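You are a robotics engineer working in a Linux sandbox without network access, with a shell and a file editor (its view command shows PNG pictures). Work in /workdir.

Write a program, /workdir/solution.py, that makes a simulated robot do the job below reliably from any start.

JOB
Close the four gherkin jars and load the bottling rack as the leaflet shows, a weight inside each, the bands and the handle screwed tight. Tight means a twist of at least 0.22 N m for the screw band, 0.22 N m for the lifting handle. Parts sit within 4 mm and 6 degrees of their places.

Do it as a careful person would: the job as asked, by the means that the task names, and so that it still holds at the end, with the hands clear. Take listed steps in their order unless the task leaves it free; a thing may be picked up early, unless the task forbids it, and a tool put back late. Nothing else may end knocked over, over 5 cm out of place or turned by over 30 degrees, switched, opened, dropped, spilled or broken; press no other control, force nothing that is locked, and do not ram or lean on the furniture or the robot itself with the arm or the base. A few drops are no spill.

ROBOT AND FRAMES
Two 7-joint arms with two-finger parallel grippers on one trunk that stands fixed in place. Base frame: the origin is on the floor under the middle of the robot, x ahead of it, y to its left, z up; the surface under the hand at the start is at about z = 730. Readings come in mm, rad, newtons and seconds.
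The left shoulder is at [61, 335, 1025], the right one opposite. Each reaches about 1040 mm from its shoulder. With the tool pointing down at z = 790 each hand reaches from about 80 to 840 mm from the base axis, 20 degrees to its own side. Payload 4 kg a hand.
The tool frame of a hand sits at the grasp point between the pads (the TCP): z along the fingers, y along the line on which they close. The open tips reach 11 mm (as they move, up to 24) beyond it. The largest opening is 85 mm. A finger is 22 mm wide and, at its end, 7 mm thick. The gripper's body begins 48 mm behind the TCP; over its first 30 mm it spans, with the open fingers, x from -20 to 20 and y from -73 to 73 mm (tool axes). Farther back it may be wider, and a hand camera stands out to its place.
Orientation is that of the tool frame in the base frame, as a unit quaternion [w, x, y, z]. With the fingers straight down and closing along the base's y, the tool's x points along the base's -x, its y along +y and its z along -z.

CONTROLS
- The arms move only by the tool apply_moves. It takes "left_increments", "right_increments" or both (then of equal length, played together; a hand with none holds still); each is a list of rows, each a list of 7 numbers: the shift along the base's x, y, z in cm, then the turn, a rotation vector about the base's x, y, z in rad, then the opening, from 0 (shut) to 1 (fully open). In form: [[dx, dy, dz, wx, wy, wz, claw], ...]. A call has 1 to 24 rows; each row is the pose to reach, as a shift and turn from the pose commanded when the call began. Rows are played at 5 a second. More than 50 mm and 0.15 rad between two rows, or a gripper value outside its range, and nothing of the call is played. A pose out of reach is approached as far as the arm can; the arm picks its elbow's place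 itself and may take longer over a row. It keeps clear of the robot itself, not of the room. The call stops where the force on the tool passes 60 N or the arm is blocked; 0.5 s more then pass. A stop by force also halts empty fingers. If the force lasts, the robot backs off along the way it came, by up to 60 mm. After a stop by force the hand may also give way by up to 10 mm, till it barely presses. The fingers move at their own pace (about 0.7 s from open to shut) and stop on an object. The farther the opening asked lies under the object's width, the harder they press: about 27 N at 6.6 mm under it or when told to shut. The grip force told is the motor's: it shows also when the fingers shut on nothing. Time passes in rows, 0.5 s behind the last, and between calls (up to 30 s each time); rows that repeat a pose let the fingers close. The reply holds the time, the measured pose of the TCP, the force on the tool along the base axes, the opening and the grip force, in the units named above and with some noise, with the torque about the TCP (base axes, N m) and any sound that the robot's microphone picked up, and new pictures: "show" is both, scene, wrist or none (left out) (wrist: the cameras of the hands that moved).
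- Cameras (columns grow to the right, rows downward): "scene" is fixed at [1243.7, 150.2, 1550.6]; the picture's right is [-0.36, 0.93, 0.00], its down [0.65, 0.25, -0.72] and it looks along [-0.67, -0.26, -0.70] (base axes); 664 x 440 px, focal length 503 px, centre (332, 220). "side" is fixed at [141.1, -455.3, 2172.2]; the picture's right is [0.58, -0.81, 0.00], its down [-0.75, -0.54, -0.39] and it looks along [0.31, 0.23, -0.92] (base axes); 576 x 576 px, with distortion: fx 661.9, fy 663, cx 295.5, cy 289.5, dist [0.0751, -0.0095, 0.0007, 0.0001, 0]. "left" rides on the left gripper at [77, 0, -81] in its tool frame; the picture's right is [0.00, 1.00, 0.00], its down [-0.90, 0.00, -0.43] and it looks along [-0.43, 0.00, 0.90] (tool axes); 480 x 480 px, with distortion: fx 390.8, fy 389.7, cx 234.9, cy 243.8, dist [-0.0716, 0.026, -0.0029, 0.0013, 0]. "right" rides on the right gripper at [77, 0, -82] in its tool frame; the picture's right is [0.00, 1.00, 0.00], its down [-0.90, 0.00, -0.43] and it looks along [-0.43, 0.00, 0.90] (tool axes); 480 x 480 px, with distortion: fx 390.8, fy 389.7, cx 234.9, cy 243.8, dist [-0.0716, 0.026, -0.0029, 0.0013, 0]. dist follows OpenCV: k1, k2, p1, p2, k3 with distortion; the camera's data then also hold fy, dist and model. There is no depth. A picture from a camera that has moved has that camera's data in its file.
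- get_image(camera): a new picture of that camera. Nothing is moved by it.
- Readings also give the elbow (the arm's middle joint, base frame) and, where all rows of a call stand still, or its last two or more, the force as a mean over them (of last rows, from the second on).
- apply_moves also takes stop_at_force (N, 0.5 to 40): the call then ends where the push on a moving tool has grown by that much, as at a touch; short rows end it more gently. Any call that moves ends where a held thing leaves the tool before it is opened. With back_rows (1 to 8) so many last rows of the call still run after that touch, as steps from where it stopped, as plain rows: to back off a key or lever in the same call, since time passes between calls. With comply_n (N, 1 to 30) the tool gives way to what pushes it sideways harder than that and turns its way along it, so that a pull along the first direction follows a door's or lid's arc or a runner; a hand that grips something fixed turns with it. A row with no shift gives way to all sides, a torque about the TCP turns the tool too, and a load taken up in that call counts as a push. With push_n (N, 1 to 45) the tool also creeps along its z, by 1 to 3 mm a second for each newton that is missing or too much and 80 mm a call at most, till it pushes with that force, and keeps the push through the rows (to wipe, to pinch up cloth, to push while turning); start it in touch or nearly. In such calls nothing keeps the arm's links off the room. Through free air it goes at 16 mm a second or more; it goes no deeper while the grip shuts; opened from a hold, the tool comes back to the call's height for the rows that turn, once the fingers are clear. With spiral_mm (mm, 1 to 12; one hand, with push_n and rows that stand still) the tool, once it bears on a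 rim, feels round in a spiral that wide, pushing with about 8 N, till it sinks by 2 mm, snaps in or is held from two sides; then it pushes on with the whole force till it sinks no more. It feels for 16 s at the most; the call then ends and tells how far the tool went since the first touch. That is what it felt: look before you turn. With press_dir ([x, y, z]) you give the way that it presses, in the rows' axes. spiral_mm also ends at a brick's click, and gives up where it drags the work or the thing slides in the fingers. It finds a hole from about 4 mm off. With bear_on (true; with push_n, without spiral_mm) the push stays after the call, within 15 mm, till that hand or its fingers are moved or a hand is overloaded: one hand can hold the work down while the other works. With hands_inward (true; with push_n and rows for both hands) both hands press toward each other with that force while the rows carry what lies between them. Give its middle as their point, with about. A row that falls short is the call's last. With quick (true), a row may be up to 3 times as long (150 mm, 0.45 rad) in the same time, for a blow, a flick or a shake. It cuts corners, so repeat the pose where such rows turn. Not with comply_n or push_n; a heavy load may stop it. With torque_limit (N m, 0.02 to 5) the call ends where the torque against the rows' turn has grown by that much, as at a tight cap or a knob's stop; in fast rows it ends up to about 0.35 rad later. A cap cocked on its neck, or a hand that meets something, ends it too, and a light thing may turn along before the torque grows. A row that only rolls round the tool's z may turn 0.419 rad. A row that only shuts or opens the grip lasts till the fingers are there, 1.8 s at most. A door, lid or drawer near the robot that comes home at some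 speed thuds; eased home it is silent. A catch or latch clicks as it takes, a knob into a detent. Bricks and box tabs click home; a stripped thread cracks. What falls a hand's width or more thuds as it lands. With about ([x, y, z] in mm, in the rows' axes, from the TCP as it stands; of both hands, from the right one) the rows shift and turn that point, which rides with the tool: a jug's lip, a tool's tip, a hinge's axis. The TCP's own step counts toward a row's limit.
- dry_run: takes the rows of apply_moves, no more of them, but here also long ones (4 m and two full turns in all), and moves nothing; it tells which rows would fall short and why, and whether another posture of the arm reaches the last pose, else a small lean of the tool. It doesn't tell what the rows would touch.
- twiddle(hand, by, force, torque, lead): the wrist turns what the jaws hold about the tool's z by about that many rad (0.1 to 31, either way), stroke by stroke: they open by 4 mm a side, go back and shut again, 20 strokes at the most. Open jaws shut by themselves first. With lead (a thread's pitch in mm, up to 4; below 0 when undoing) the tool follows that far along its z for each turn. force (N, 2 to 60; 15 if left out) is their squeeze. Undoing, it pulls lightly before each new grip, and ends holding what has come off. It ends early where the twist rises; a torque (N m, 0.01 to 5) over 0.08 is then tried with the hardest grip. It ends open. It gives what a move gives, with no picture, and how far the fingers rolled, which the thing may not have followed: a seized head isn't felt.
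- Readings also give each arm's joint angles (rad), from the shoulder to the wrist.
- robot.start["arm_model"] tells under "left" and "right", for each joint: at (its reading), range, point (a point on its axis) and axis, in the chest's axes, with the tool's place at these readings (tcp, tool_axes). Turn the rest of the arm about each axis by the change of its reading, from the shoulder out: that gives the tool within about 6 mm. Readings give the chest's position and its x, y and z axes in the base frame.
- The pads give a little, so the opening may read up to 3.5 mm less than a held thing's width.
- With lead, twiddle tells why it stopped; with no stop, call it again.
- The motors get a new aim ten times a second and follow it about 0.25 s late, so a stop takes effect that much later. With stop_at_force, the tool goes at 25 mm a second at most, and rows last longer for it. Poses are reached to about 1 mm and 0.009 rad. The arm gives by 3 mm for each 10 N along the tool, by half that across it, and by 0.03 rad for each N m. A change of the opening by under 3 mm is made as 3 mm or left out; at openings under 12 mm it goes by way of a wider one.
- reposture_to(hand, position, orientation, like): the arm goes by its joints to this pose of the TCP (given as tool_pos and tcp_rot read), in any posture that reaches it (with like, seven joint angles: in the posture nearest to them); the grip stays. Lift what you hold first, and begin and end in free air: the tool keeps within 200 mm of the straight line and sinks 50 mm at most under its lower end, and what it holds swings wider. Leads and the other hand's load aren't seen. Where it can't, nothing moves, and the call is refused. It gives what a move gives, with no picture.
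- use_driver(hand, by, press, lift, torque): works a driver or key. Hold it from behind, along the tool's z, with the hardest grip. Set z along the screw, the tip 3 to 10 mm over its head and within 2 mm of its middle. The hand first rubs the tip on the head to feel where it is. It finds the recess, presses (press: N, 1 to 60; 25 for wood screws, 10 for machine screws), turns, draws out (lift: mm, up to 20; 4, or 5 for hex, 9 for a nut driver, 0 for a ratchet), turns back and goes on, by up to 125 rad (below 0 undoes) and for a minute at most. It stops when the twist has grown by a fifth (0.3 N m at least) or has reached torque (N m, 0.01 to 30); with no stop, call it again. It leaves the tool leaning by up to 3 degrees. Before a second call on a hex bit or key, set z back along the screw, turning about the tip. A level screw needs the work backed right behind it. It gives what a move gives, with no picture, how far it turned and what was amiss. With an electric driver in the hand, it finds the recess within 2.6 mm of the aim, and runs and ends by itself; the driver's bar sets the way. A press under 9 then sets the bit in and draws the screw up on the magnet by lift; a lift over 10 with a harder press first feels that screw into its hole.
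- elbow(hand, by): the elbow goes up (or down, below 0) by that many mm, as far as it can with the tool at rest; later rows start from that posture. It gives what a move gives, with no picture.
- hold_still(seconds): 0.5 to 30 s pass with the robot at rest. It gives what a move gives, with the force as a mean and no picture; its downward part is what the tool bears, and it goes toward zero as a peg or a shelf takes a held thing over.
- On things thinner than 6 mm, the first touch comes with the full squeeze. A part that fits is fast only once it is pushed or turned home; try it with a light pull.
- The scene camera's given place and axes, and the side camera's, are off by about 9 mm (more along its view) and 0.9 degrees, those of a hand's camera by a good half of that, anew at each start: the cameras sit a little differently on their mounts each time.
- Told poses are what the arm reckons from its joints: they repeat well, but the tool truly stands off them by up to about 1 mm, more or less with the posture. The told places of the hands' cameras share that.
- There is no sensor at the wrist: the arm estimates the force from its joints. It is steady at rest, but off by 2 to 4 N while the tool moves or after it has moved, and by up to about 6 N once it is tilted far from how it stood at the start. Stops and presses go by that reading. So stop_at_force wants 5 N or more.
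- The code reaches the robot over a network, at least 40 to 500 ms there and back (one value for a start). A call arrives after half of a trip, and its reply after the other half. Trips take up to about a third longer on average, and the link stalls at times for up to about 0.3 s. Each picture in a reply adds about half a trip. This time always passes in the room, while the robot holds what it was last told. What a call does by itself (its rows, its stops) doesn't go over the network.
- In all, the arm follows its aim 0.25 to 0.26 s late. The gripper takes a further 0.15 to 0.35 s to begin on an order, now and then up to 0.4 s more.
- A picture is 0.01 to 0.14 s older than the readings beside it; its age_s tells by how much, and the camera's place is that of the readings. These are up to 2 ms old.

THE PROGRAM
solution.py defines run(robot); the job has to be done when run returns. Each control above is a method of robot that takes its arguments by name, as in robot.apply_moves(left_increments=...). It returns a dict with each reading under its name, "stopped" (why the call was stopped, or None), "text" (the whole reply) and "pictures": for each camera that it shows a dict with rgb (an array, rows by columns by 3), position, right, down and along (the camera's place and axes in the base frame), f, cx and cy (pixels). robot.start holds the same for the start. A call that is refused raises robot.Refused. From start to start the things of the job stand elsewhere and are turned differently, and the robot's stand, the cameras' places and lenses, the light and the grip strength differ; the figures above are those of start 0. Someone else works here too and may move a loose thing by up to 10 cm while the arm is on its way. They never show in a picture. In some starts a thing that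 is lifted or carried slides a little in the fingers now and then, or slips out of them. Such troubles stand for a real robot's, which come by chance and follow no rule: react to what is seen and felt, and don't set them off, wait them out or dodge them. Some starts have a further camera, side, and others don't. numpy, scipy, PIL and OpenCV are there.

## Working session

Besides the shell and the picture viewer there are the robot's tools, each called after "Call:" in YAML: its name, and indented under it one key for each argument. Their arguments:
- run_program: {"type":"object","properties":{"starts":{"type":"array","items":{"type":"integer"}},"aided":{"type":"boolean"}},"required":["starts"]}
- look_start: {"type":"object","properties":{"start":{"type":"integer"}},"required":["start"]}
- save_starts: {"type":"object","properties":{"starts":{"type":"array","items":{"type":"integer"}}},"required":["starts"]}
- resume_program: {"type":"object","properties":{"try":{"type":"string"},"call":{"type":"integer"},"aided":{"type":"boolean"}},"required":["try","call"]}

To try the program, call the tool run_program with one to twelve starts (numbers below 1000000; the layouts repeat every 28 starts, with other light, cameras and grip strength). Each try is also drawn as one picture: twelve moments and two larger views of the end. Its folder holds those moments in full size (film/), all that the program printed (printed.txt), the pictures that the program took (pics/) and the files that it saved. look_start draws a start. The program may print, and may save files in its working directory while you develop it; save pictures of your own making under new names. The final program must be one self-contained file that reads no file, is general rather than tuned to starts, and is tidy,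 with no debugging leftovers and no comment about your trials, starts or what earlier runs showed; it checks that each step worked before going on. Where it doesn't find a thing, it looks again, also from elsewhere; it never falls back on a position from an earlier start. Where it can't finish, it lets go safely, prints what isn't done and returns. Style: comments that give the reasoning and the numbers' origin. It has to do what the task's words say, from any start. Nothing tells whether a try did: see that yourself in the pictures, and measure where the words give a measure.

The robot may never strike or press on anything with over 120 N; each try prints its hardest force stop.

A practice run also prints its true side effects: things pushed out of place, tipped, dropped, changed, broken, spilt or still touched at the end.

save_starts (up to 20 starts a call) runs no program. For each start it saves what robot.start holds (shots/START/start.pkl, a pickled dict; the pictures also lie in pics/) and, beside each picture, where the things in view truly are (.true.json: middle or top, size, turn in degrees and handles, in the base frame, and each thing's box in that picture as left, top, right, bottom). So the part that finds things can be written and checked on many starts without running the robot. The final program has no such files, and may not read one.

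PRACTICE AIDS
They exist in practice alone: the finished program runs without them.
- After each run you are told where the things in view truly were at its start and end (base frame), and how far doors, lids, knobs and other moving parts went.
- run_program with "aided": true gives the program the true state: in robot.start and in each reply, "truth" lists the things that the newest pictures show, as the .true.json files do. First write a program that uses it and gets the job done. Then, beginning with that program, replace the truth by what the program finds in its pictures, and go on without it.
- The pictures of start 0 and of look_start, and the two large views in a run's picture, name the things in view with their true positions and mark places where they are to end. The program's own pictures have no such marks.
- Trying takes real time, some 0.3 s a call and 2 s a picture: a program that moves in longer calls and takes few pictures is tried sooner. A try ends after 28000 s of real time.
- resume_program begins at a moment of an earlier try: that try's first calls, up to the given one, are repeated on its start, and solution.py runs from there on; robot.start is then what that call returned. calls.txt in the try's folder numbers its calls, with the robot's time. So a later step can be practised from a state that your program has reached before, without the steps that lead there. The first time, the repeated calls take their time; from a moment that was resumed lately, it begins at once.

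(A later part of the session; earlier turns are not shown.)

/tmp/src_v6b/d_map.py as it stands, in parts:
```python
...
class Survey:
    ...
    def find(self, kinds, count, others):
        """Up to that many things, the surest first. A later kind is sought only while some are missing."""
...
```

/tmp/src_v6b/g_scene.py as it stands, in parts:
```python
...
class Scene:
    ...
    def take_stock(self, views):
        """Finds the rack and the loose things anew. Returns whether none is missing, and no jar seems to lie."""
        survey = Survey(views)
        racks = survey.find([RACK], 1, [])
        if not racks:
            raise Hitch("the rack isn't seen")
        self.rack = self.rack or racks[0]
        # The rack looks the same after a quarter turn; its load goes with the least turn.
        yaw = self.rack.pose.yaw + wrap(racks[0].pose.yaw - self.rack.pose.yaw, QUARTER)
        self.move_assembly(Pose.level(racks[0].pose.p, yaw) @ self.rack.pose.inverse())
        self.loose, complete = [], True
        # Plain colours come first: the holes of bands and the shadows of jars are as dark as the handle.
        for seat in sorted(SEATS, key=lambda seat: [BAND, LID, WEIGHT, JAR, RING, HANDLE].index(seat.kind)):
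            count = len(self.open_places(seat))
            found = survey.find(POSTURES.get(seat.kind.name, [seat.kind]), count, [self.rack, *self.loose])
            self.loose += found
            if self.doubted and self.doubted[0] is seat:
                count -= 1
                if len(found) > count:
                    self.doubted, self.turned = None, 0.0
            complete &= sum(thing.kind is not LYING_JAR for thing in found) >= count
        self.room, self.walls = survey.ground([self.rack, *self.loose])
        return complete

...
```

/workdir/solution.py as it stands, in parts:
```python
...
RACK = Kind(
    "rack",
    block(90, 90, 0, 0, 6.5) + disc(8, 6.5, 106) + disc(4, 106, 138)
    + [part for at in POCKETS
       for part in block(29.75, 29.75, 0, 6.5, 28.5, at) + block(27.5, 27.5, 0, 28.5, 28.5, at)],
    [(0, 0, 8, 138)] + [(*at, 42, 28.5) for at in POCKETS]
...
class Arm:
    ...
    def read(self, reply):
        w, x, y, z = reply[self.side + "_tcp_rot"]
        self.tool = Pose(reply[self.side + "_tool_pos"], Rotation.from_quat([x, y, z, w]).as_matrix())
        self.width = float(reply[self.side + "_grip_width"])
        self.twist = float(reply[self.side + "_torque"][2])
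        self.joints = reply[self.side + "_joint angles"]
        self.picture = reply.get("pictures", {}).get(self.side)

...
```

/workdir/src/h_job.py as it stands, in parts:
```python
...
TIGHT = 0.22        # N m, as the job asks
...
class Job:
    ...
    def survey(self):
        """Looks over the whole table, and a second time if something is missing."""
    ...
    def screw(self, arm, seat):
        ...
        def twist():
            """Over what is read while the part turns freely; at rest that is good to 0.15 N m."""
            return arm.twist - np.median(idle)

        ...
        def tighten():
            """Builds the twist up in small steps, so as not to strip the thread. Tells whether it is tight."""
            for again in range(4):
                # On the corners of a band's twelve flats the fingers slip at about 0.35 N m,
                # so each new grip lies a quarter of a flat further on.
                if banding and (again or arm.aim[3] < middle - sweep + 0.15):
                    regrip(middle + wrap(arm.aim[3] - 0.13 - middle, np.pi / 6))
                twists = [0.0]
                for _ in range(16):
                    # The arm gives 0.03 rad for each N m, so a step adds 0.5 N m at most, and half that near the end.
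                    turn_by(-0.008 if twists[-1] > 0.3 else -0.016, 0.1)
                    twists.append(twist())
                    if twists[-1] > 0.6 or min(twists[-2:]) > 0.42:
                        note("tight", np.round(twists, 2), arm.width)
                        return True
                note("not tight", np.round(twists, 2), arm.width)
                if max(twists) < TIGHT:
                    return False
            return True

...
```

Call:
run_program:
  starts: [1031,1033,1015,1026,1027]

```text
start 1031: the program ran to its end; ended at 1146 s after 407 calls; force stops 0; side effects: none; picture: runs/028_start1031/film.png
truly, at the start (base frame, mm): bottling rack middle [714.0, -6.0, 799.0], turned -91.0 degrees; square gherkin jar middle [772.0, 159.0, 775.0], turned -117.0 degrees; pickle weight middle [491.0, -36.0, 740.0], turned -168.0 degrees; glass lid middle [614.0, 359.0, 736.0], turned 139.0 degrees; square gherkin jar middle [698.0, 242.0, 775.0], turned -10.0 degrees; pickle weight middle [561.0, -105.0, 740.0], turned -95.0 degrees; glass lid middle [561.0, 93.0, 736.0], turned -35.0 degrees; square gherkin jar middle [765.0, 346.0, 775.0], turned 178.0 degrees; pickle weight middle [609.0, 250.0, 740.0], turned -48.0 degrees; glass lid middle [812.0, 480.0, 736.0], turned 63.0 degrees; square gherkin jar middle [674.0, 444.0, 775.0], turned 117.0 degrees; pickle weight middle [516.0, 243.0, 740.0], turned 95.0 degrees; glass lid middle [658.0, 134.0, 736.0], turned 13.0 degrees; hold-down ring middle [560.0, -450.0, 739.0], turned 126.0 degrees; screw band middle [886.0, 7.0, 741.0], turned -69.0 degrees; screw band middle [672.0, -297.0, 741.0], turned 167.0 degrees
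truly, at the end (base frame, mm): bottling rack middle [572.0, -1.0, 799.0], turned -90.0 degrees; square gherkin jar middle [524.0, -47.0, 782.0], turned -90.0 degrees; pickle weight middle [618.0, -49.0, 809.0], turned -108.0 degrees; glass lid middle [619.0, 46.0, 827.0], turned 33.0 degrees; square gherkin jar middle [619.0, 46.0, 782.0], turned -91.0 degrees; pickle weight middle [524.0, -47.0, 809.0], turned -70.0 degrees; glass lid middle [524.0, 46.0, 827.0], turned -43.0 degrees; square gherkin jar middle [618.0, -48.0, 782.0], turned -179.0 degrees; pickle weight middle [618.0, 47.0, 809.0], turned -139.0 degrees; glass lid middle [523.0, -47.0, 827.0], turned 63.0 degrees; square gherkin jar middle [525.0, 46.0, 782.0], turned 89.0 degrees; pickle weight middle [524.0, 47.0, 809.0], turned 67.0 degrees; glass lid middle [618.0, -49.0, 827.0], turned 32.0 degrees; hold-down ring middle [572.0, -1.0, 845.0], turned 179.0 degrees; screw band middle [525.0, 46.0, 824.0], turned 82.0 degrees; screw band middle [618.0, -48.0, 824.0], turned -11.0 degrees
Setback: the fingers didn't get hold of the weight
The band is tight after 1.5 turns: 0.56 N m.
The band is tight after 1.5 turns: 0.49 N m.
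The band is tight after 1.6 turns: 0.52 N m.
The band is tight after 1.6 turns: 0.54 N m.
The handle is tight after 4.0 turns: 0.52 N m.
The rack is loaded, with the bands and the handle tight.

start 1033: the program ran to its end; ended at 1221 s after 418 calls; force stops 0; side effects: none; picture: runs/028_start1033/film.png
truly, at the start (base frame, mm): bottling rack middle [596.0, -166.0, 799.0], turned -94.0 degrees; square gherkin jar middle [663.0, 8.0, 775.0], turned -151.0 degrees; pickle weight middle [448.0, -63.0, 740.0], turned -158.0 degrees; glass lid middle [424.0, -248.0, 736.0], turned 25.0 degrees; square gherkin jar middle [759.0, 55.0, 775.0], turned 76.0 degrees; pickle weight middle [402.0, 228.0, 740.0], turned 85.0 degrees; glass lid middle [557.0, 110.0, 736.0], turned -162.0 degrees; square gherkin jar middle [818.0, -161.0, 775.0], turned 58.0 degrees; pickle weight middle [407.0, 135.0, 740.0], turned -3.0 degrees; glass lid middle [629.0, 151.0, 736.0], turned 1.0 degrees; square gherkin jar middle [824.0, 274.0, 775.0], turned 148.0 degrees; pickle weight middle [542.0, 193.0, 740.0], turned -90.0 degrees; glass lid middle [469.0, 103.0, 736.0], turned 90.0 degrees; hold-down ring middle [477.0, -544.0, 739.0], turned -128.0 degrees; screw band middle [516.0, -339.0, 741.0], turned 36.0 degrees; screw band middle [608.0, -369.0, 741.0], turned -84.0 degrees
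truly, at the end (base frame, mm): bottling rack middle [495.0, -98.0, 799.0], turned -98.0 degrees; square gherkin jar middle [549.0, -58.0, 782.0], turned 173.0 degrees; pickle weight middle [442.0, -136.0, 809.0], turned -132.0 degrees; glass lid middle [442.0, -136.0, 827.0], turned 28.0 degrees; square gherkin jar middle [456.0, -45.0, 782.0], turned 82.0 degrees; pickle weight middle [550.0, -58.0, 809.0], turned 168.0 degrees; glass lid middle [535.0, -152.0, 827.0], turned -106.0 degrees; square gherkin jar middle [441.0, -137.0, 782.0], turned 82.0 degrees; pickle weight middle [456.0, -45.0, 809.0], turned -78.0 degrees; glass lid middle [549.0, -57.0, 827.0], turned -104.0 degrees; square gherkin jar middle [535.0, -151.0, 782.0], turned 172.0 degrees; pickle weight middle [535.0, -151.0, 809.0], turned -11.0 degrees; glass lid middle [456.0, -44.0, 827.0], turned 69.0 degrees; hold-down ring middle [495.0, -98.0, 845.0], turned -99.0 degrees; screw band middle [535.0, -151.0, 824.0], turned -147.0 degrees; screw band middle [441.0, -137.0, 824.0], turned 118.0 degrees
The band is tight after 1.6 turns: 0.51 N m.
The band is tight after 1.5 turns: 0.54 N m.
The band is tight after 1.6 turns: 0.52 N m.
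The band is tight after 1.6 turns: 0.60 N m.
The handle is tight after 4.0 turns: 0.46 N m.
The rack is loaded, with the bands and the handle tight.

start 1015: the program ran to its end; ended at 1041 s after 386 calls; force stops 0; side effects: none; picture: runs/028_start1015/film.png
truly, at the start (base frame, mm): bottling rack middle [773.0, 89.0, 799.0], turned 11.0 degrees; square gherkin jar middle [648.0, 267.0, 775.0], turned -165.0 degrees; pickle weight middle [628.0, 36.0, 740.0], turned 18.0 degrees; glass lid middle [388.0, -219.0, 736.0], turned 83.0 degrees; square gherkin jar middle [488.0, 55.0, 775.0], turned -63.0 degrees; pickle weight middle [479.0, 244.0, 740.0], turned 32.0 degrees; glass lid middle [425.0, 477.0, 736.0], turned 146.0 degrees; square gherkin jar middle [847.0, 269.0, 775.0], turned 164.0 degrees; pickle weight middle [678.0, 455.0, 740.0], turned -165.0 degrees; glass lid middle [496.0, 321.0, 736.0], turned 51.0 degrees; square gherkin jar middle [582.0, 533.0, 775.0], turned -141.0 degrees; pickle weight middle [484.0, 137.0, 740.0], turned 172.0 degrees; glass lid middle [781.0, 411.0, 736.0], turned -90.0 degrees; hold-down ring middle [482.0, -361.0, 739.0], turned -179.0 degrees; screw band middle [559.0, -196.0, 741.0], turned -179.0 degrees; screw band middle [663.0, -101.0, 741.0], turned -49.0 degrees
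truly, at the end (base frame, mm): bottling rack middle [550.0, 19.0, 799.0], turned 11.0 degrees; square gherkin jar middle [606.0, -18.0, 782.0], turned -168.0 degrees; pickle weight middle [513.0, -38.0, 809.0], turned 85.0 degrees; glass lid middle [512.0, -37.0, 827.0], turned 171.0 degrees; square gherkin jar middle [588.0, 74.0, 782.0], turned -78.0 degrees; pickle weight middle [494.0, 57.0, 809.0], turned 8.0 degrees; glass lid middle [494.0, 56.0, 827.0], turned 87.0 degrees; square gherkin jar middle [513.0, -36.0, 782.0], turned -169.0 degrees; pickle weight middle [588.0, 74.0, 809.0], turned 92.0 degrees; glass lid middle [588.0, 74.0, 827.0], turned -45.0 degrees; square gherkin jar middle [495.0, 57.0, 782.0], turned -168.0 degrees; pickle weight middle [605.0, -19.0, 809.0], turned 98.0 degrees; glass lid middle [606.0, -18.0, 827.0], turned -83.0 degrees; hold-down ring middle [551.0, 20.0, 845.0], turned -169.0 degrees; screw band middle [513.0, -36.0, 824.0], turned 12.0 degrees; screw band middle [588.0, 74.0, 824.0], turned 152.0 degrees
Setback: the jar has slipped
The band is tight after 1.5 turns: 0.70 N m.
The band is tight after 1.6 turns: 0.74 N m.
The band is tight after 1.6 turns: 0.68 N m.
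The band is tight after 1.5 turns: 0.54 N m.
The handle is tight after 4.0 turns: 0.46 N m.
The rack is loaded, with the bands and the handle tight.

start 1026: the program ran to its end; ended at 1015 s after 387 calls; force stops 0; side effects: none; picture: runs/028_start1026/film.png
truly, at the start (base frame, mm): bottling rack middle [609.0, 28.0, 799.0], turned -87.0 degrees; square gherkin jar middle [624.0, 559.0, 775.0], turned 27.0 degrees; pickle weight middle [807.0, 43.0, 740.0], turned 79.0 degrees; glass lid middle [450.0, 297.0, 736.0], turned 129.0 degrees; square gherkin jar middle [594.0, 295.0, 775.0], turned -154.0 degrees; pickle weight middle [582.0, 424.0, 740.0], turned 1.0 degrees; glass lid middle [444.0, 90.0, 736.0], turned 163.0 degrees; square gherkin jar middle [738.0, 392.0, 775.0], turned 2.0 degrees; pickle weight middle [685.0, 211.0, 740.0], turned 9.0 degrees; glass lid middle [512.0, 380.0, 736.0], turned -107.0 degrees; square gherkin jar middle [785.0, 294.0, 775.0], turned 50.0 degrees; pickle weight middle [503.0, 522.0, 740.0], turned 20.0 degrees; glass lid middle [512.0, 181.0, 736.0], turned 177.0 degrees; hold-down ring middle [474.0, -314.0, 739.0], turned -101.0 degrees; screw band middle [585.0, -178.0, 741.0], turned 2.0 degrees; screw band middle [449.0, -89.0, 741.0], turned 15.0 degrees
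truly, at the end (base frame, mm): bottling rack middle [531.0, 49.0, 799.0], turned -88.0 degrees; square gherkin jar middle [577.0, 97.0, 782.0], turned -88.0 degrees; pickle weight middle [488.0, 3.0, 809.0], turned 116.0 degrees; glass lid middle [577.0, 98.0, 827.0], turned 28.0 degrees; square gherkin jar middle [483.0, 95.0, 782.0], turned -177.0 degrees; pickle weight middle [576.0, 98.0, 809.0], turned -113.0 degrees; glass lid middle [483.0, 95.0, 827.0], turned 157.0 degrees; square gherkin jar middle [581.0, 3.0, 782.0], turned 3.0 degrees; pickle weight middle [580.0, 4.0, 809.0], turned 100.0 degrees; glass lid middle [487.0, 2.0, 827.0], turned -92.0 degrees; square gherkin jar middle [487.0, 1.0, 782.0], turned 93.0 degrees; pickle weight middle [484.0, 95.0, 809.0], turned -35.0 degrees; glass lid middle [581.0, 4.0, 827.0], turned 173.0 degrees; hold-down ring middle [531.0, 50.0, 845.0], turned -87.0 degrees; screw band middle [577.0, 97.0, 824.0], turned 146.0 degrees; screw band middle [487.0, 1.0, 824.0], turned -67.0 degrees
The band is tight after 1.6 turns: 0.77 N m.
The band is tight after 1.5 turns: 0.69 N m.
The band is tight after 1.5 turns: 0.61 N m.
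The band is tight after 1.5 turns: 0.61 N m.
The handle is tight after 4.1 turns: 0.63 N m.
The rack is loaded, with the bands and the handle tight.

start 1027: the program ran to its end; ended at 954 s after 356 calls; force stops 0; side effects: none; picture: runs/028_start1027/film.png
truly, at the start (base frame, mm): bottling rack middle [630.0, -37.0, 799.0], turned 85.0 degrees; square gherkin jar middle [542.0, 137.0, 775.0], turned 28.0 degrees; pickle weight middle [505.0, 240.0, 740.0], turned -62.0 degrees; glass lid middle [704.0, 132.0, 736.0], turned -106.0 degrees; square gherkin jar middle [647.0, 224.0, 775.0], turned -135.0 degrees; pickle weight middle [492.0, 430.0, 740.0], turned -109.0 degrees; glass lid middle [434.0, 284.0, 736.0], turned -99.0 degrees; square gherkin jar middle [773.0, 289.0, 775.0], turned -1.0 degrees; pickle weight middle [824.0, 70.0, 740.0], turned 3.0 degrees; glass lid middle [881.0, 205.0, 736.0], turned 167.0 degrees; square gherkin jar middle [882.0, 309.0, 775.0], turned -121.0 degrees; pickle weight middle [729.0, 383.0, 740.0], turned 179.0 degrees; glass lid middle [635.0, 360.0, 736.0], turned -125.0 degrees; hold-down ring middle [532.0, -518.0, 739.0], turned 148.0 degrees; screw band middle [625.0, -281.0, 741.0], turned -19.0 degrees; screw band middle [788.0, -95.0, 741.0], turned 73.0 degrees
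truly, at the end (base frame, mm): bottling rack middle [570.0, 1.0, 799.0], turned 85.0 degrees; square gherkin jar middle [528.0, 51.0, 782.0], turned -94.0 degrees; pickle weight middle [621.0, 44.0, 809.0], turned -167.0 degrees; glass lid middle [613.0, -51.0, 827.0], turned -18.0 degrees; square gherkin jar middle [621.0, 43.0, 782.0], turned 175.0 degrees; pickle weight middle [528.0, 52.0, 809.0], turned -154.0 degrees; glass lid middle [528.0, 51.0, 827.0], turned -118.0 degrees; square gherkin jar middle [613.0, -50.0, 782.0], turned 84.0 degrees; pickle weight middle [520.0, -42.0, 809.0], turned 25.0 degrees; glass lid middle [519.0, -41.0, 827.0], turned -168.0 degrees; square gherkin jar middle [519.0, -42.0, 782.0], turned -95.0 degrees; pickle weight middle [612.0, -50.0, 809.0], turned -107.0 degrees; glass lid middle [621.0, 43.0, 827.0], turned 122.0 degrees; hold-down ring middle [570.0, 1.0, 845.0], turned 175.0 degrees; screw band middle [613.0, -50.0, 824.0], turned 161.0 degrees; screw band middle [528.0, 51.0, 824.0], turned -146.0 degrees
The band is tight after 1.5 turns: 0.91 N m.
The band is tight after 1.5 turns: 0.58 N m.
The band is tight after 1.5 turns: 0.71 N m.
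The band is tight after 1.5 turns: 0.52 N m.
The handle is tight after 4.1 turns: 0.65 N m.
The rack is loaded, with the bands and the handle tight.
```

```bash
cd /workdir; export PYTHONPATH=$PYTHONPATH:/workdir; for r in runs/028_*; do echo $r; grep -h "tight\|HITCH" $r/notes.txt | cut -c1-170; grep -il "crack\|thud" $r/trace.txt; done; cat t/ends.py; sed -n '/HITCH/{x;p;x;p};h' runs/028_start1031/notes.txt | cut -c1-200
```

```text
runs/028_start1015
66 189 HITCH the jar has slipped 
217 602 tight [0.   0.05 0.03 0.06 0.1  0.1  0.38 0.47 0.7 ] 54.5
250 680 tight [ 0.   -0.06 -0.04  0.01  0.01  0.01  0.42  0.74] 54.0
282 759 tight [0.   0.04 0.16 0.68] 54.5
316 839 tight [ 0.   -0.06 -0.05 -0.03 -0.06 -0.01  0.21  0.54  0.54] 54.7
379 1032 tight [0.   0.35 0.36 0.34 0.33 0.36 0.39 0.44 0.46] 60.1
runs/028_start1026
190 529 tight [0.   0.04 0.09 0.12 0.48 0.77] 53.2
225 611 tight [0.   0.17 0.19 0.15 0.14 0.14 0.17 0.27 0.54 0.69] 54.8
264 697 tight [ 0.    0.03  0.04  0.01 -0.01 -0.02  0.03 -0.01  0.29  0.58  0.62] 54.4
313 800 not tight [ 0.    0.04  0.04  0.02  0.02 -0.01  0.04  0.06  0.07  0.07  0.08  0.08
318 807 tight [0.   0.13 0.61] 54.8
381 1007 tight [0.   0.36 0.03 0.59 0.63] 59.5
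runs/028_start1027
177 500 tight [ 0.   -0.09 -0.04  0.04  0.25  0.55  0.91] 53.5
210 578 tight [ 0.    0.03 -0.06  0.23  0.54  0.58] 54.0
246 665 tight [ 0.    0.03  0.02  0.04 -0.03  0.16  0.44  0.71] 53.2
291 762 tight [0.   0.01 0.26 0.41 0.42 0.35 0.34 0.32 0.22 0.18 0.25 0.22 0.45 0.52] 53.5
352 945 tight [ 0.   -0.12  0.29  0.4   0.65] 60.0
runs/028_start1031
107 317 HITCH the fingers didn't get hold of the weight 
227 646 tight [ 0.   -0.01  0.01  0.11  0.08  0.19  0.51  0.56] 54.2
260 727 tight [0.   0.18 0.08 0.14 0.15 0.38 0.47 0.49] 54.9
295 814 tight [ 0.   -0.13 -0.09 -0.06  0.22  0.56  0.52] 53.9
335 923 tight [0.   0.04 0.07 0.17 0.41 0.51 0.54] 53.9
402 1137 tight [0.   0.06 0.53 0.52] 59.5
runs/028_start1033
197 616 not tight [ 0.    0.    0.01  0.   -0.04 -0.01 -0.02  0.36  0.38  0.41  0.37  0.43
215 640 tight [ 0.    0.11  0.12  0.13  0.11  0.1   0.04  0.    0.03  0.   -0.02  0.09
246 728 tight [0.   0.26 0.45 0.54] 54.8
281 829 tight [ 0.   -0.03 -0.05  0.23  0.43  0.52] 54.0
334 965 not tight [ 0.   -0.13  0.02  0.33  0.33  0.35  0.35  0.33  0.25  0.24  0.27  0.2
345 980 tight [ 0.   -0.1   0.02  0.21  0.4   0.41  0.54  0.41  0.6 ] 53.2
412 1211 tight [0.   0.02 0.48 0.46] 59.6
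"""ends.py 025 : last wrist picture of each try with the model laid over it, and the twists"""
from lab import *
import re
ims=[]
for d in sorted(glob.glob(f'/workdir/runs/{sys.argv[1]}*'),key=lambda d:int(d.split('start')[1])):
    run=d.split('/')[-1]; V=loadviews(run); n=max(V); v=getview(run,n,V); st=v.d['state']
    im=overlay(v,[(shape_of(map(mkthing,st['assembly'][-6:])),(0,255,0),[])],1.0); cv2.putText(im,run[9:],(5,20),0,.7,(0,0,255),2); ims.append(im)
    L=open(d+'/notes.txt').read().splitlines(); out=[]
    for i,l in enumerate(L):
        w=l.split()
        if w[2]=='stroke': turned=w[3]
        if w[2]=='tight': out.append('%s@%s'%(max(map(float,re.findall(r'\[(.*?)\]',l)[0].split())),turned))
    print(run,*out)
grid.grid(ims,'/tmp/g.png',4)
105 312 rival 0
107 317 HITCH the fingers didn't get hold of the weight 
```

```bash
cd /workdir; for r in runs/02[678]_*; do echo "$r $(tail -3 $r/notes.txt | grep -h 'tight\|rack' | cut -d' ' -f3- | tr '\n' ' ' | tr -s ' ')"; done; echo; tail -12 runs/028_start1015/notes.txt | cut -c1-200; tail -26 runs/028_start1015/trace.txt | awk '{print}' | sed -E 's/ q \[.*elbow \[[^]]*\]//' | cut -c1-200
```

```text
runs/026_start1009 tight [ 0. -0.05 0.13 0.7 ] 59.7 rack 0.56 [ 0.25 -0.63] 0.5 
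runs/026_start1010 tight [0. 0.32 0.51 0.56] 59.8 rack 0.61 [-0.38 0.12] 0.25 
runs/026_start1011 not tight [0. 0.16 0.2 0.16 0.22 0.12 0.31 0.43 0.15 0.28 0.24] 59.8 tight [0. 0.33 0.33 0.91] 59.8 rack 0.63 [ 0.62 -1.5 ] -0.67 
runs/026_start1012 tight [0. 0.18 0.42 0.3 0.51 0.55] 60.1 rack 0.63 [-0.12 -0.25] 0.08 
runs/026_start1029 scene [('rack', 482, -109)] cpu 137 
runs/026_start1034 tight [0. 0.36 0.26 0.36 0.49 0.7 ] 60.0 rack 0.63 [-0.38 0.13] 0.08 
runs/026_start1035 not tight [0. 0.32 0.21 0.33 0.19 0.11 0.21 0.56 0.14 0.49 0.29] 59.8 tight [0. 0.71] 59.8 rack 0.58 [-0.5 -0.75] -0.33 
runs/027_start1014 tight [0. 0.43 0.7 ] 59.9 rack 0.65 [ 0.12 -0.12] -0.0 
runs/027_start1017 tight [0. 0.42 0.49] 59.9 rack 0.61 [0.12 0. ] -0.08 
runs/027_start1020 tight [0. 0.62] 59.9 rack 0.59 [-0.25 -0.13] 0.42 
runs/027_start1021 tight [0. 0.14 0.24 0.4 0.61] 60.0 rack 0.63 [-0.13 -0.12] -0.25 
runs/027_start1022 tight [0. 0.61] 60.1 rack 0.58 [ 0. -0.12] 0.08 
runs/027_start1025 tight [0. 0.22 0.7 ] 60.1 rack 0.64 [0.12 0. ] -0.0 
runs/027_start1029 tight [0. 0.4 0.34 0.34 0.03 0.69] 59.8 rack 0.61 [-0.25 -0.25] 0.25 
runs/028_start1015 tight [0. 0.35 0.36 0.34 0.33 0.36 0.39 0.44 0.46] 60.1 rack 0.62 [-0.12 0.25] -0.0 
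runs/028_start1026 tight [0. 0.36 0.03 0.59 0.63] 59.5 rack 0.55 [ 0.12 -0.12] -0.0 
runs/028_start1027 tight [ 0. -0.12 0.29 0.4 0.65] 60.0 rack 0.57 [-0.12 0.12] -0.25 
runs/028_start1031 tight [0. 0.06 0.53 0.52] 59.5 rack 0.59 [-0.25 -0.13] 0.17 
runs/028_start1033 tight [0. 0.02 0.48 0.46] 59.6 rack 0.59 [-0.12 -0.12] 0.08 

338 901 insert handle (0, 0) try 0 proud -0.7
339 904 stroke 1.14 of 25.13 False 0.0 60.1 890.5
343 922 stroke 4.28 of 25.13 False 0.01 60.1 890.2
347 939 stroke 7.42 of 25.13 False 0.12 60.1 889.7
351 955 stroke 10.56 of 25.13 False 0.09 60.1 888.7
355 969 stroke 13.71 of 25.13 False 0.04 60.1 887.9
359 983 stroke 16.85 of 25.13 False 0.01 60.1 886.8
363 997 stroke 19.99 of 25.13 False 0.01 60.1 886.4
367 1013 stroke 23.13 of 25.13 False -0.07 60.1 886.0
371 1026 stroke 25.34 of 25.13 True 0.03 60.1 884.4
379 1032 tight [0.   0.35 0.36 0.34 0.33 0.36 0.39 0.44 0.46] 60.1
381 1036 rack 0.62 [-0.12  0.25] -0.0
357 975.8 right 23 aim [550.97, 19.69, 887.64, -0.94, 0.0] err [0.2, 0.0, -0.1] rot 0.2 w 76.4 F [-0.4, 0.3, -0.4] T 0.08   []
358 977.9 right 2 aim [550.97, 19.69, 887.64, -0.94, 0.0] err [-0.5, -0.4, -0.3] rot 0.2 w 60.1 F [-2.4, -1.8, 0.2] T 0.03   []
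359 983.4 right 24 aim [550.97, 19.69, 886.89, -4.09, 0.0] err [-1.0, 0.3, -0.1] rot 0.2 w 60.1 F [-3.3, -0.2, -0.1] T 0.01 {'torque_limit': 0.45}  []
360 984.7 right 2 aim [550.97, 19.69, 886.89, -4.09, 0.0] err [0.5, 0.3, -0.1] rot 0.2 w 76.4 F [-1.3, 0.9, 0.2] T 0.02   []
361 989.9 right 23 aim [550.97, 19.69, 886.89, -0.94, 0.0] err [0.3, 0.2, -0.2] rot 0.3 w 76.4 F [-1.8, -0.3, -0.3] T 0.04   []
362 991.8 right 2 aim [550.97, 19.69, 886.89, -0.94, 0.0] err [-0.5, -0.4, -0.1] rot 0.2 w 60.1 F [-4.6, -2.0, 1.9] T 0.05   []
363 997.2 right 24 aim [550.97, 19.69, 886.14, -4.09, 0.0] err [-1.3, 0.4, 0.3] rot 0.1 w 60.1 F [-4.1, -0.5, 1.0] T 0.01 {'torque_limit': 0.45}  []
364 998.6 right 2 aim [550.97, 19.69, 886.14, -4.09, 0.0] err [-0.1, -0.2, -0.3] rot 0.1 w 76.4 F [-1.3, 0.2, -0.3] T 0.03   []
365 1003.8 right 23 aim [550.97, 19.69, 886.14, -0.94, 0.0] err [-0.1, -0.5, -1.3] rot 0.3 w 76.4 F [-0.9, 0.9, -0.3] T -0.08   []
366 1005.7 right 2 aim [550.97, 19.69, 886.14, -0.94, 0.0] err [-0.3, -0.7, 0.5] rot 0.1 w 60.1 F [-3.5, -1.1, 0.9] T -0.13   []
367 1012.7 right 24 aim [550.97, 19.69, 885.39, -4.09, 0.0] err [-1.1, 0.8, 0.6] rot 0.1 w 60.1 F [-4.2, -1.2, 1.3] T -0.07 {'torque_limit': 0.45}  []
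368 1014.1 right 2 aim [550.97, 19.69, 885.39, -4.09, 0.0] err [-0.5, -0.2, -0.4] rot 0.1 w 76.4 F [-1.8, 0.5, -0.4] T -0.06   []
369 1019.3 right 23 aim [550.97, 19.69, 885.39, -0.94, 0.0] err [0.3, -0.9, -1.1] rot 0.3 w 76.4 F [-1.4, -0.7, -0.3] T -0.03   []
370 1021.4 right 2 aim [550.97, 19.69, 885.39, -0.94, 0.0] err [-0.7, -0.3, -0.6] rot 0.3 w 60.1 F [-2.6, -1.6, 0.4] T 0.0   []
371 1025.6 right 24 aim [550.97, 19.69, 884.64, -4.09, 0.0] err [-0.9, -0.2, -0.2] rot 53.6 w 60.1 F [-1.5, -0.6, 0.0] T 0.03 {'torque_limit': 0.45} STOP stopped in row 18 (right hand): the torque gre
372 1026.4 right 1 aim [550.97, 19.69, 884.4, -3.17, 0.0] err [-0.9, -0.2, 0.0] rot 0.9 w 60.1 F [-4.0, -2.9, 0.1] T 0.36   []
373 1027.2 right 1 aim [550.97, 19.69, 884.39, -3.17, 0.0] err [-0.8, -0.2, 0.0] rot 0.8 w 60.1 F [-4.2, -3.0, -0.3] T 0.37   []
374 1028.0 right 1 aim [550.97, 19.69, 884.39, -3.18, 0.0] err [-0.8, -0.2, 0.0] rot 0.8 w 60.1 F [-3.9, -2.4, -0.1] T 0.35   []
375 1028.8 right 1 aim [550.97, 19.69, 884.39, -3.19, 0.0] err [-0.8, -0.2, 0.0] rot 1.0 w 60.1 F [-3.3, -2.2, 1.5] T 0.34   []
376 1029.6 right 1 aim [550.97, 19.69, 884.39, -3.2, 0.0] err [-0.8, -0.1, 0.0] rot 0.8 w 60.1 F [-5.5, -4.0, 1.3] T 0.37   []
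377 1030.4 right 1 aim [550.97, 19.69, 884.39, -3.21, 0.0] err [-0.8, -0.1, 0.0] rot 0.8 w 60.1 F [-3.8, -2.4, 2.6] T 0.4   []
378 1031.2 right 1 aim [550.97, 19.69, 884.38, -3.21, 0.0] err [-0.8, -0.1, 0.0] rot 0.8 w 60.1 F [-2.4, -1.5, 0.6] T 0.45   []
379 1032.0 right 1 aim [550.97, 19.69, 884.38, -3.22, 0.0] err [-0.8, -0.1, 0.0] rot 0.9 w 60.1 F [-5.6, -3.5, 0.1] T 0.47   []
380 1033.8 right 2 aim [550.97, 19.69, 884.38, -3.22, 0.0] err [-0.8, -0.2, 0.0] rot 0.9 w 76.4 F [-1.1, -0.1, -0.1] T 0.06   []
381 1035.5 right 6 aim [550.2, 19.5, 955.02, -3.21, -0.0] err [0.7, 0.3, 0.4] rot 0.7 w 76.4 F [-1.9, 0.2, -1.0] T -0.06   []
382 1040.6 right 19 aim [510.0, -450.0, 970.0, -3.39, 0.0] err [0.0, -0.2, 0.3] rot 0.8 w 85.3 F [-1.9, 0.8, -0.1] T -0.05   []
```

```bash
cd /workdir; grep -h "tight" runs/028_start1033/notes.txt | head -0; grep -n -A3 "tight" runs/028_start1033/notes.txt | cut -c1-200 | head -50; sed -n 96,106p runs/028_start1031/notes.txt >/dev/null; grep -n -B4 -A3 HITCH runs/028_start1031/notes.txt | cut -c1-200; sed -n 104,109p runs/028_start1031/trace.txt | sed -E 's/ q \[.*elbow \[[^]]*\]//' | cut -c1-200; grep "^10[4-9] " runs/028_start1031/calls.txt
```

```text
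137:197 616 not tight [ 0.    0.    0.01  0.   -0.04 -0.01 -0.02  0.36  0.38  0.41  0.37  0.43
138-  0.4   0.41  0.32  0.34  0.34] 54.8
139:215 640 tight [ 0.    0.11  0.12  0.13  0.11  0.1   0.04  0.    0.03  0.   -0.02  0.09
140-  0.26  0.38  0.45  0.51] 53.2
141-218 646 rack 0.66 [0.38 0.63] -0.17
142-219 650 look band right 0.8 [ 608.8 -369.8] [ 0.3 -0.3] 0.0 lean 0 merit 8.4
--
152:246 728 tight [0.   0.26 0.45 0.54] 54.8
153-249 734 rack 0.66 [-0.12 -0.12] -0.0
154-250 741 look band right 0.73 [ 633.2 -547. ] [ 0.4 -0.1] 0.0 lean 0 merit 5.7
155-250 741 rival 0
--
165:281 829 tight [ 0.   -0.03 -0.05  0.23  0.43  0.52] 54.0
166-284 835 rack 0.74 [-0.25 -0.12] -0.0
167-286 843 look band right 0.8 [ 637.3 -664.8] [ 0.5 -1.2] 0.0 lean 24 merit -1.5
168-286 843 rival 0
--
181:334 965 not tight [ 0.   -0.13  0.02  0.33  0.33  0.35  0.35  0.33  0.25  0.24  0.27  0.2
182-  0.24  0.25  0.28  0.22  0.19] 54.8
183:345 980 tight [ 0.   -0.1   0.02  0.21  0.4   0.41  0.54  0.41  0.6 ] 53.2
184-348 986 rack 0.65 [0.25 0.25] -0.17
185-349 992 look ring right 0.8 [ 477.6 -544.7] [ 0.1 -1. ] -0.1 lean 0 merit 9.0
186-349 992 rival 0
--
213:412 1211 tight [0.   0.02 0.48 0.46] 59.6
214-414 1215 rack 0.59 [-0.12 -0.12] 0.08
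63-104 308 green 0.73
64-104 308 placed jar 0.61 [ 0.74 -0.77] in rack [-46.7 -47.2] light -0.4
65-105 312 look weight left 0.69 [515.3 242.5] [ 0.4 -0.3] 0.0 lean 0 merit 9.4
66-105 312 rival 0
67:107 317 HITCH the fingers didn't get hold of the weight 
68-124 370 find rack False [0.42, 0.23, 0.22, 0.08, 0.08]
69-124 370 find band False [0.78, 0.75, 0.72, 0.6]
70-124 370 find lid False [0.79, 0.78, 0.77, 0.75, 0.28, 0.26, 0.25, 0.22]
104 307.8 left 7 aim [523.2, -47.7, 892.15, 3.13, -0.0] err [-0.4, 0.5, -0.3] rot 0.5 w 60.5 F [0.0, -1.2, 0.1] T -0.03   []
105 312.4 left 18 aim [514.9, 242.76, 819.48, 2.93, 0.0] err [-0.4, 0.2, 0.0] rot 0.4 w 31.6 F [0.1, 0.7, 0.5] T -0.02   []
106 315.7 left 5 aim [515.3, 242.49, 762.48, 2.93, 0.0] err [0.1, -0.5, -0.1] rot 0.5 w 31.6 F [1.0, -0.7, 0.8] T -0.13 {'stop_at_force': 8.0}  []
107 317.4 left 2 aim [515.3, 242.49, 762.48, 2.93, 0.0] err [0.3, -0.1, -0.1] rot 0.5 w 0.0 F [1.9, -0.9, 0.0] T 0.06   []
108 319.1 left 2 aim [515.3, 242.49, 762.48, 2.93, 0.0] err [0.3, -0.1, -0.1] rot 0.4 w 8.1 F [1.8, -0.9, 0.0] T 0.06   []
109 321.9 left 10 aim [515.6, 242.4, 950.0, 2.93, -0.01] err [0.3, -0.2, 0.6] rot 0.1 w 8.1 F [-0.2, -0.2, -0.2] T -0.04   []
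104 305.7 s apply_moves
105 307.8 s apply_moves
106 312.4 s apply_moves
107 315.7 s apply_moves
108 317.4 s apply_moves
109 319.1 s apply_moves
```

```bash
cd /workdir; for r in runs/02[1-8]_*; do [ -f $r/notes.txt ] && awk -v r=$r '$3=="placed"{n++} $3=="tight"{n++} $3=="find"&&$4=="rack"&&n>0{print $6,$7,"loaded",n,r,$1}' $r/notes.txt; done | sort | head -60; grep scene runs/028_start1031/notes.txt | grep -o "('weight'[^)]*)" | tr '\n' ' '; grep -n "def find" -A14 src/d_map.py
```

```text
0.16, 0.13, loaded 3 runs/021_start108 109
0.17, 0.11, loaded 2 runs/021_start106 141
0.17, 0.12, loaded 4 runs/021_start108 127
0.17, 0.12, loaded 7 runs/021_start104 110
0.17, 0.13, loaded 3 runs/021_start106 159
0.17, 0.14, loaded 1 runs/021_start108 58
0.18, 0.12, loaded 1 runs/021_start106 123
0.18, 0.13, loaded 4 runs/021_start106 177
0.19, 0.13, loaded 2 runs/021_start108 90
0.19, 0.14, loaded 1 runs/021_start108 72
[0.42, 0.16, loaded 17 runs/026_start1029 442
[0.42, 0.23, loaded 4 runs/028_start1031 124
[0.44, 0.15, loaded 17 runs/026_start1029 504
[0.44, 0.16, loaded 17 runs/026_start1029 428
[0.44, 0.16, loaded 17 runs/026_start1029 535
[0.45, 0.16, loaded 17 runs/026_start1029 521
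[0.46, 0.15, loaded 17 runs/026_start1029 459
[0.46, 0.16, loaded 17 runs/026_start1029 473
[0.47, 0.16, loaded 16 runs/026_start1029 357
[0.47, 0.16, loaded 17 runs/026_start1029 490
[0.48, 0.16, loaded 16 runs/026_start1029 338
[0.49, 0.16, loaded 16 runs/026_start1029 324
[0.49, 0.16, loaded 16 runs/026_start1029 404
[0.51, 0.16, loaded 16 runs/026_start1029 371
[0.51, 0.16, loaded 16 runs/026_start1029 390
[0.52, 0.17, loaded 16 runs/024_start102 344
[0.54, 0.14, loaded 17 runs/025_start1019 293
[0.54, 0.19, loaded 12 runs/026_start1011 193
[0.57, 0.18, loaded 7 runs/024_start106 132
[0.59, 0.19, loaded 3 runs/025_start1023 83
[0.61, 0.23, loaded 3 runs/027_start1017 103
[0.62, 0.22, loaded 2 runs/027_start1029 137
('weight', 515, 243) ('weight', 608, 249) ('weight', 559, -106) ('weight', 490, -36) ('weight', 607, 250) ('weight', 543, 291) ('weight', 520, -301) ('weight', 500, -140) 69:    def find(self, kinds, count, others):
70-        """Up to that many things, the surest first. A later kind is sought only while some are missing."""
71-        found = []
72-        for kind in kinds:
73-            missing = count - len(found)
74-            if missing:
75-                scored = sorted(self.candidates(kind, missing + 4, others + found), key=lambda entry: -entry[0])
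76-                note("find", kind.name, bool(kind.standing), [round(float(score), 2) for score, _ in scored])
77-                # A true part scores 0.45 or more, and its likes up to about 0.35.
78-                found += [thing for score, thing in scored[:missing] if score > 0.4]
79-        return found
80-
81-    def ground(self, things):
82-        """Each cell's distance from where the table's free top ends, and the walls as thin cylinders.
83-
```

```bash
cd /workdir; export PYTHONPATH=$PYTHONPATH:/workdir; python3 - <<'E'
p='src/d_map.py'; s=open(p).read()
s=s.replace('''    def find(self, kinds, count, others):
        """Up to that many things, the surest first. A later kind is sought only while some are missing."""
''','''    def find(self, kinds, count, others, least=0.4):
        """Up to that many things, the surest first. A later kind is sought only while some are missing.

        A part in plain view scores 0.45 or more, and its likes up to about 0.35; `least` lies between.
        """
''')
s=s.replace('''                # A true part scores 0.45 or more, and its likes up to about 0.35.
                found += [thing for score, thing in scored[:missing] if score > 0.4]
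''','''                found += [thing for score, thing in scored[:missing] if score > least]
''')
open(p,'w').write(s)
p='src/g_scene.py'; s=open(p).read()
s=s.replace('''        racks = survey.find([RACK], 1, [])
''','''        # A load hides many of the rack's edges, but nothing else on the table is much like it.
        racks = survey.find([RACK], 1, [], least=0.3)
''')
open(p,'w').write(s)
p='src/h_job.py'; s=open(p).read()
s=s.replace("if twists[-1] > 0.6 or min(twists[-2:]) > 0.42:","if twists[-1] > 3 * TIGHT or min(twists[-2:]) > TIGHT + 0.26:")
s=s.replace('"""Over what is read while the part turns freely; at rest that is good to 0.15 N m."""','"""Over what is read while the part turns freely; at rest that is good to 0.2 N m."""')
open(p,'w').write(s)
E
grep -n "survey.find\|\.find(" -r t/fake.py src | cut -c1-160; sed -n '/def tighten/,/return True$/p' src/h_job.py | head -20; python3 build.py; python3 t/fake.py 1 2 3 2>&1 | grep -v "is tight"; python3 build.py final && python3 t/lint.py; cp -r src /tmp/src_v7; md5sum solution.py; grep -n "note(\|trace(\|keep(\|dump(\|open(" solution.py
```

```text
src/g_scene.py:52:        racks = survey.find([RACK], 1, [], least=0.3)
src/g_scene.py:63:            found = survey.find(POSTURES.get(seat.kind.name, [seat.kind]), count, [self.rack, *self.loose])
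        def tighten():
            """Builds the twist up in small steps, so as not to strip the thread. Tells whether it is tight."""
            for again in range(4):
                # On the corners of a band's twelve flats the fingers slip at about 0.35 N m,
                # so each new grip lies a quarter of a flat further on.
                if banding and (again or arm.aim[3] < middle - sweep + 0.15):
                    regrip(middle + wrap(arm.aim[3] - 0.13 - middle, np.pi / 6))
                twists = [0.0]
                for _ in range(16):
                    # The arm gives 0.03 rad for each N m, so a step adds 0.5 N m at most, and half that near the end.
                    turn_by(-0.008 if twists[-1] > 0.3 else -0.016, 0.1)
                    twists.append(twist())
                    if twists[-1] > 3 * TIGHT or min(twists[-2:]) > TIGHT + 0.26:
                        note("tight", np.round(twists, 2), arm.width)
                        return True
1787 lines
1 ok 2s rows 3124 calls 373 [800. -82.] [570.   0.] jR0* hR0* jL0* RACKR24 RACKR12 RACKR12 RACKR0 jL24* wL35* hR0* hR50*
2 ok 2s rows 3048 calls 358 [660.  -1.] [560. -10.] bR0* RACKR12 RACKR0 wL35* lL35* bR24* hR0* hR50*
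3 ok 2s rows 3154 calls 371 [ 670. -115.] [550. -30.] lR0* lR0* jL0* RACKR0 RACKR0 jR24* jL35* wL12* hR0* hR50*
1733 lines
0be1065dc7b7bd3b28f18345a16d6000  solution.py
```

```bash
cd /workdir; python3 - <<'E'
p='src/h_job.py'; s=open(p).read()
s=s.replace("                    if twists[-1] > 3 * TIGHT or min(twists[-2:]) > TIGHT + 0.26:\n",
"                    # Two readings have to pass the asked twist by more than their error, or else one by far.\n                    if min(twists[-2:]) > TIGHT + 0.26 or twists[-1] > 3 * TIGHT:\n")
open(p,'w').write(s)
E
python3 build.py final && python3 t/lint.py; rm -rf /tmp/src_v7; cp -r src /tmp/src_v7; cp solution.py /tmp/solution_v7.py; md5sum solution.py; python3 -c "import solution; print('ok')"
```

```text
1734 lines
5565ba86fa5ba736083078c22b7d2fd5  solution.py
ok
```

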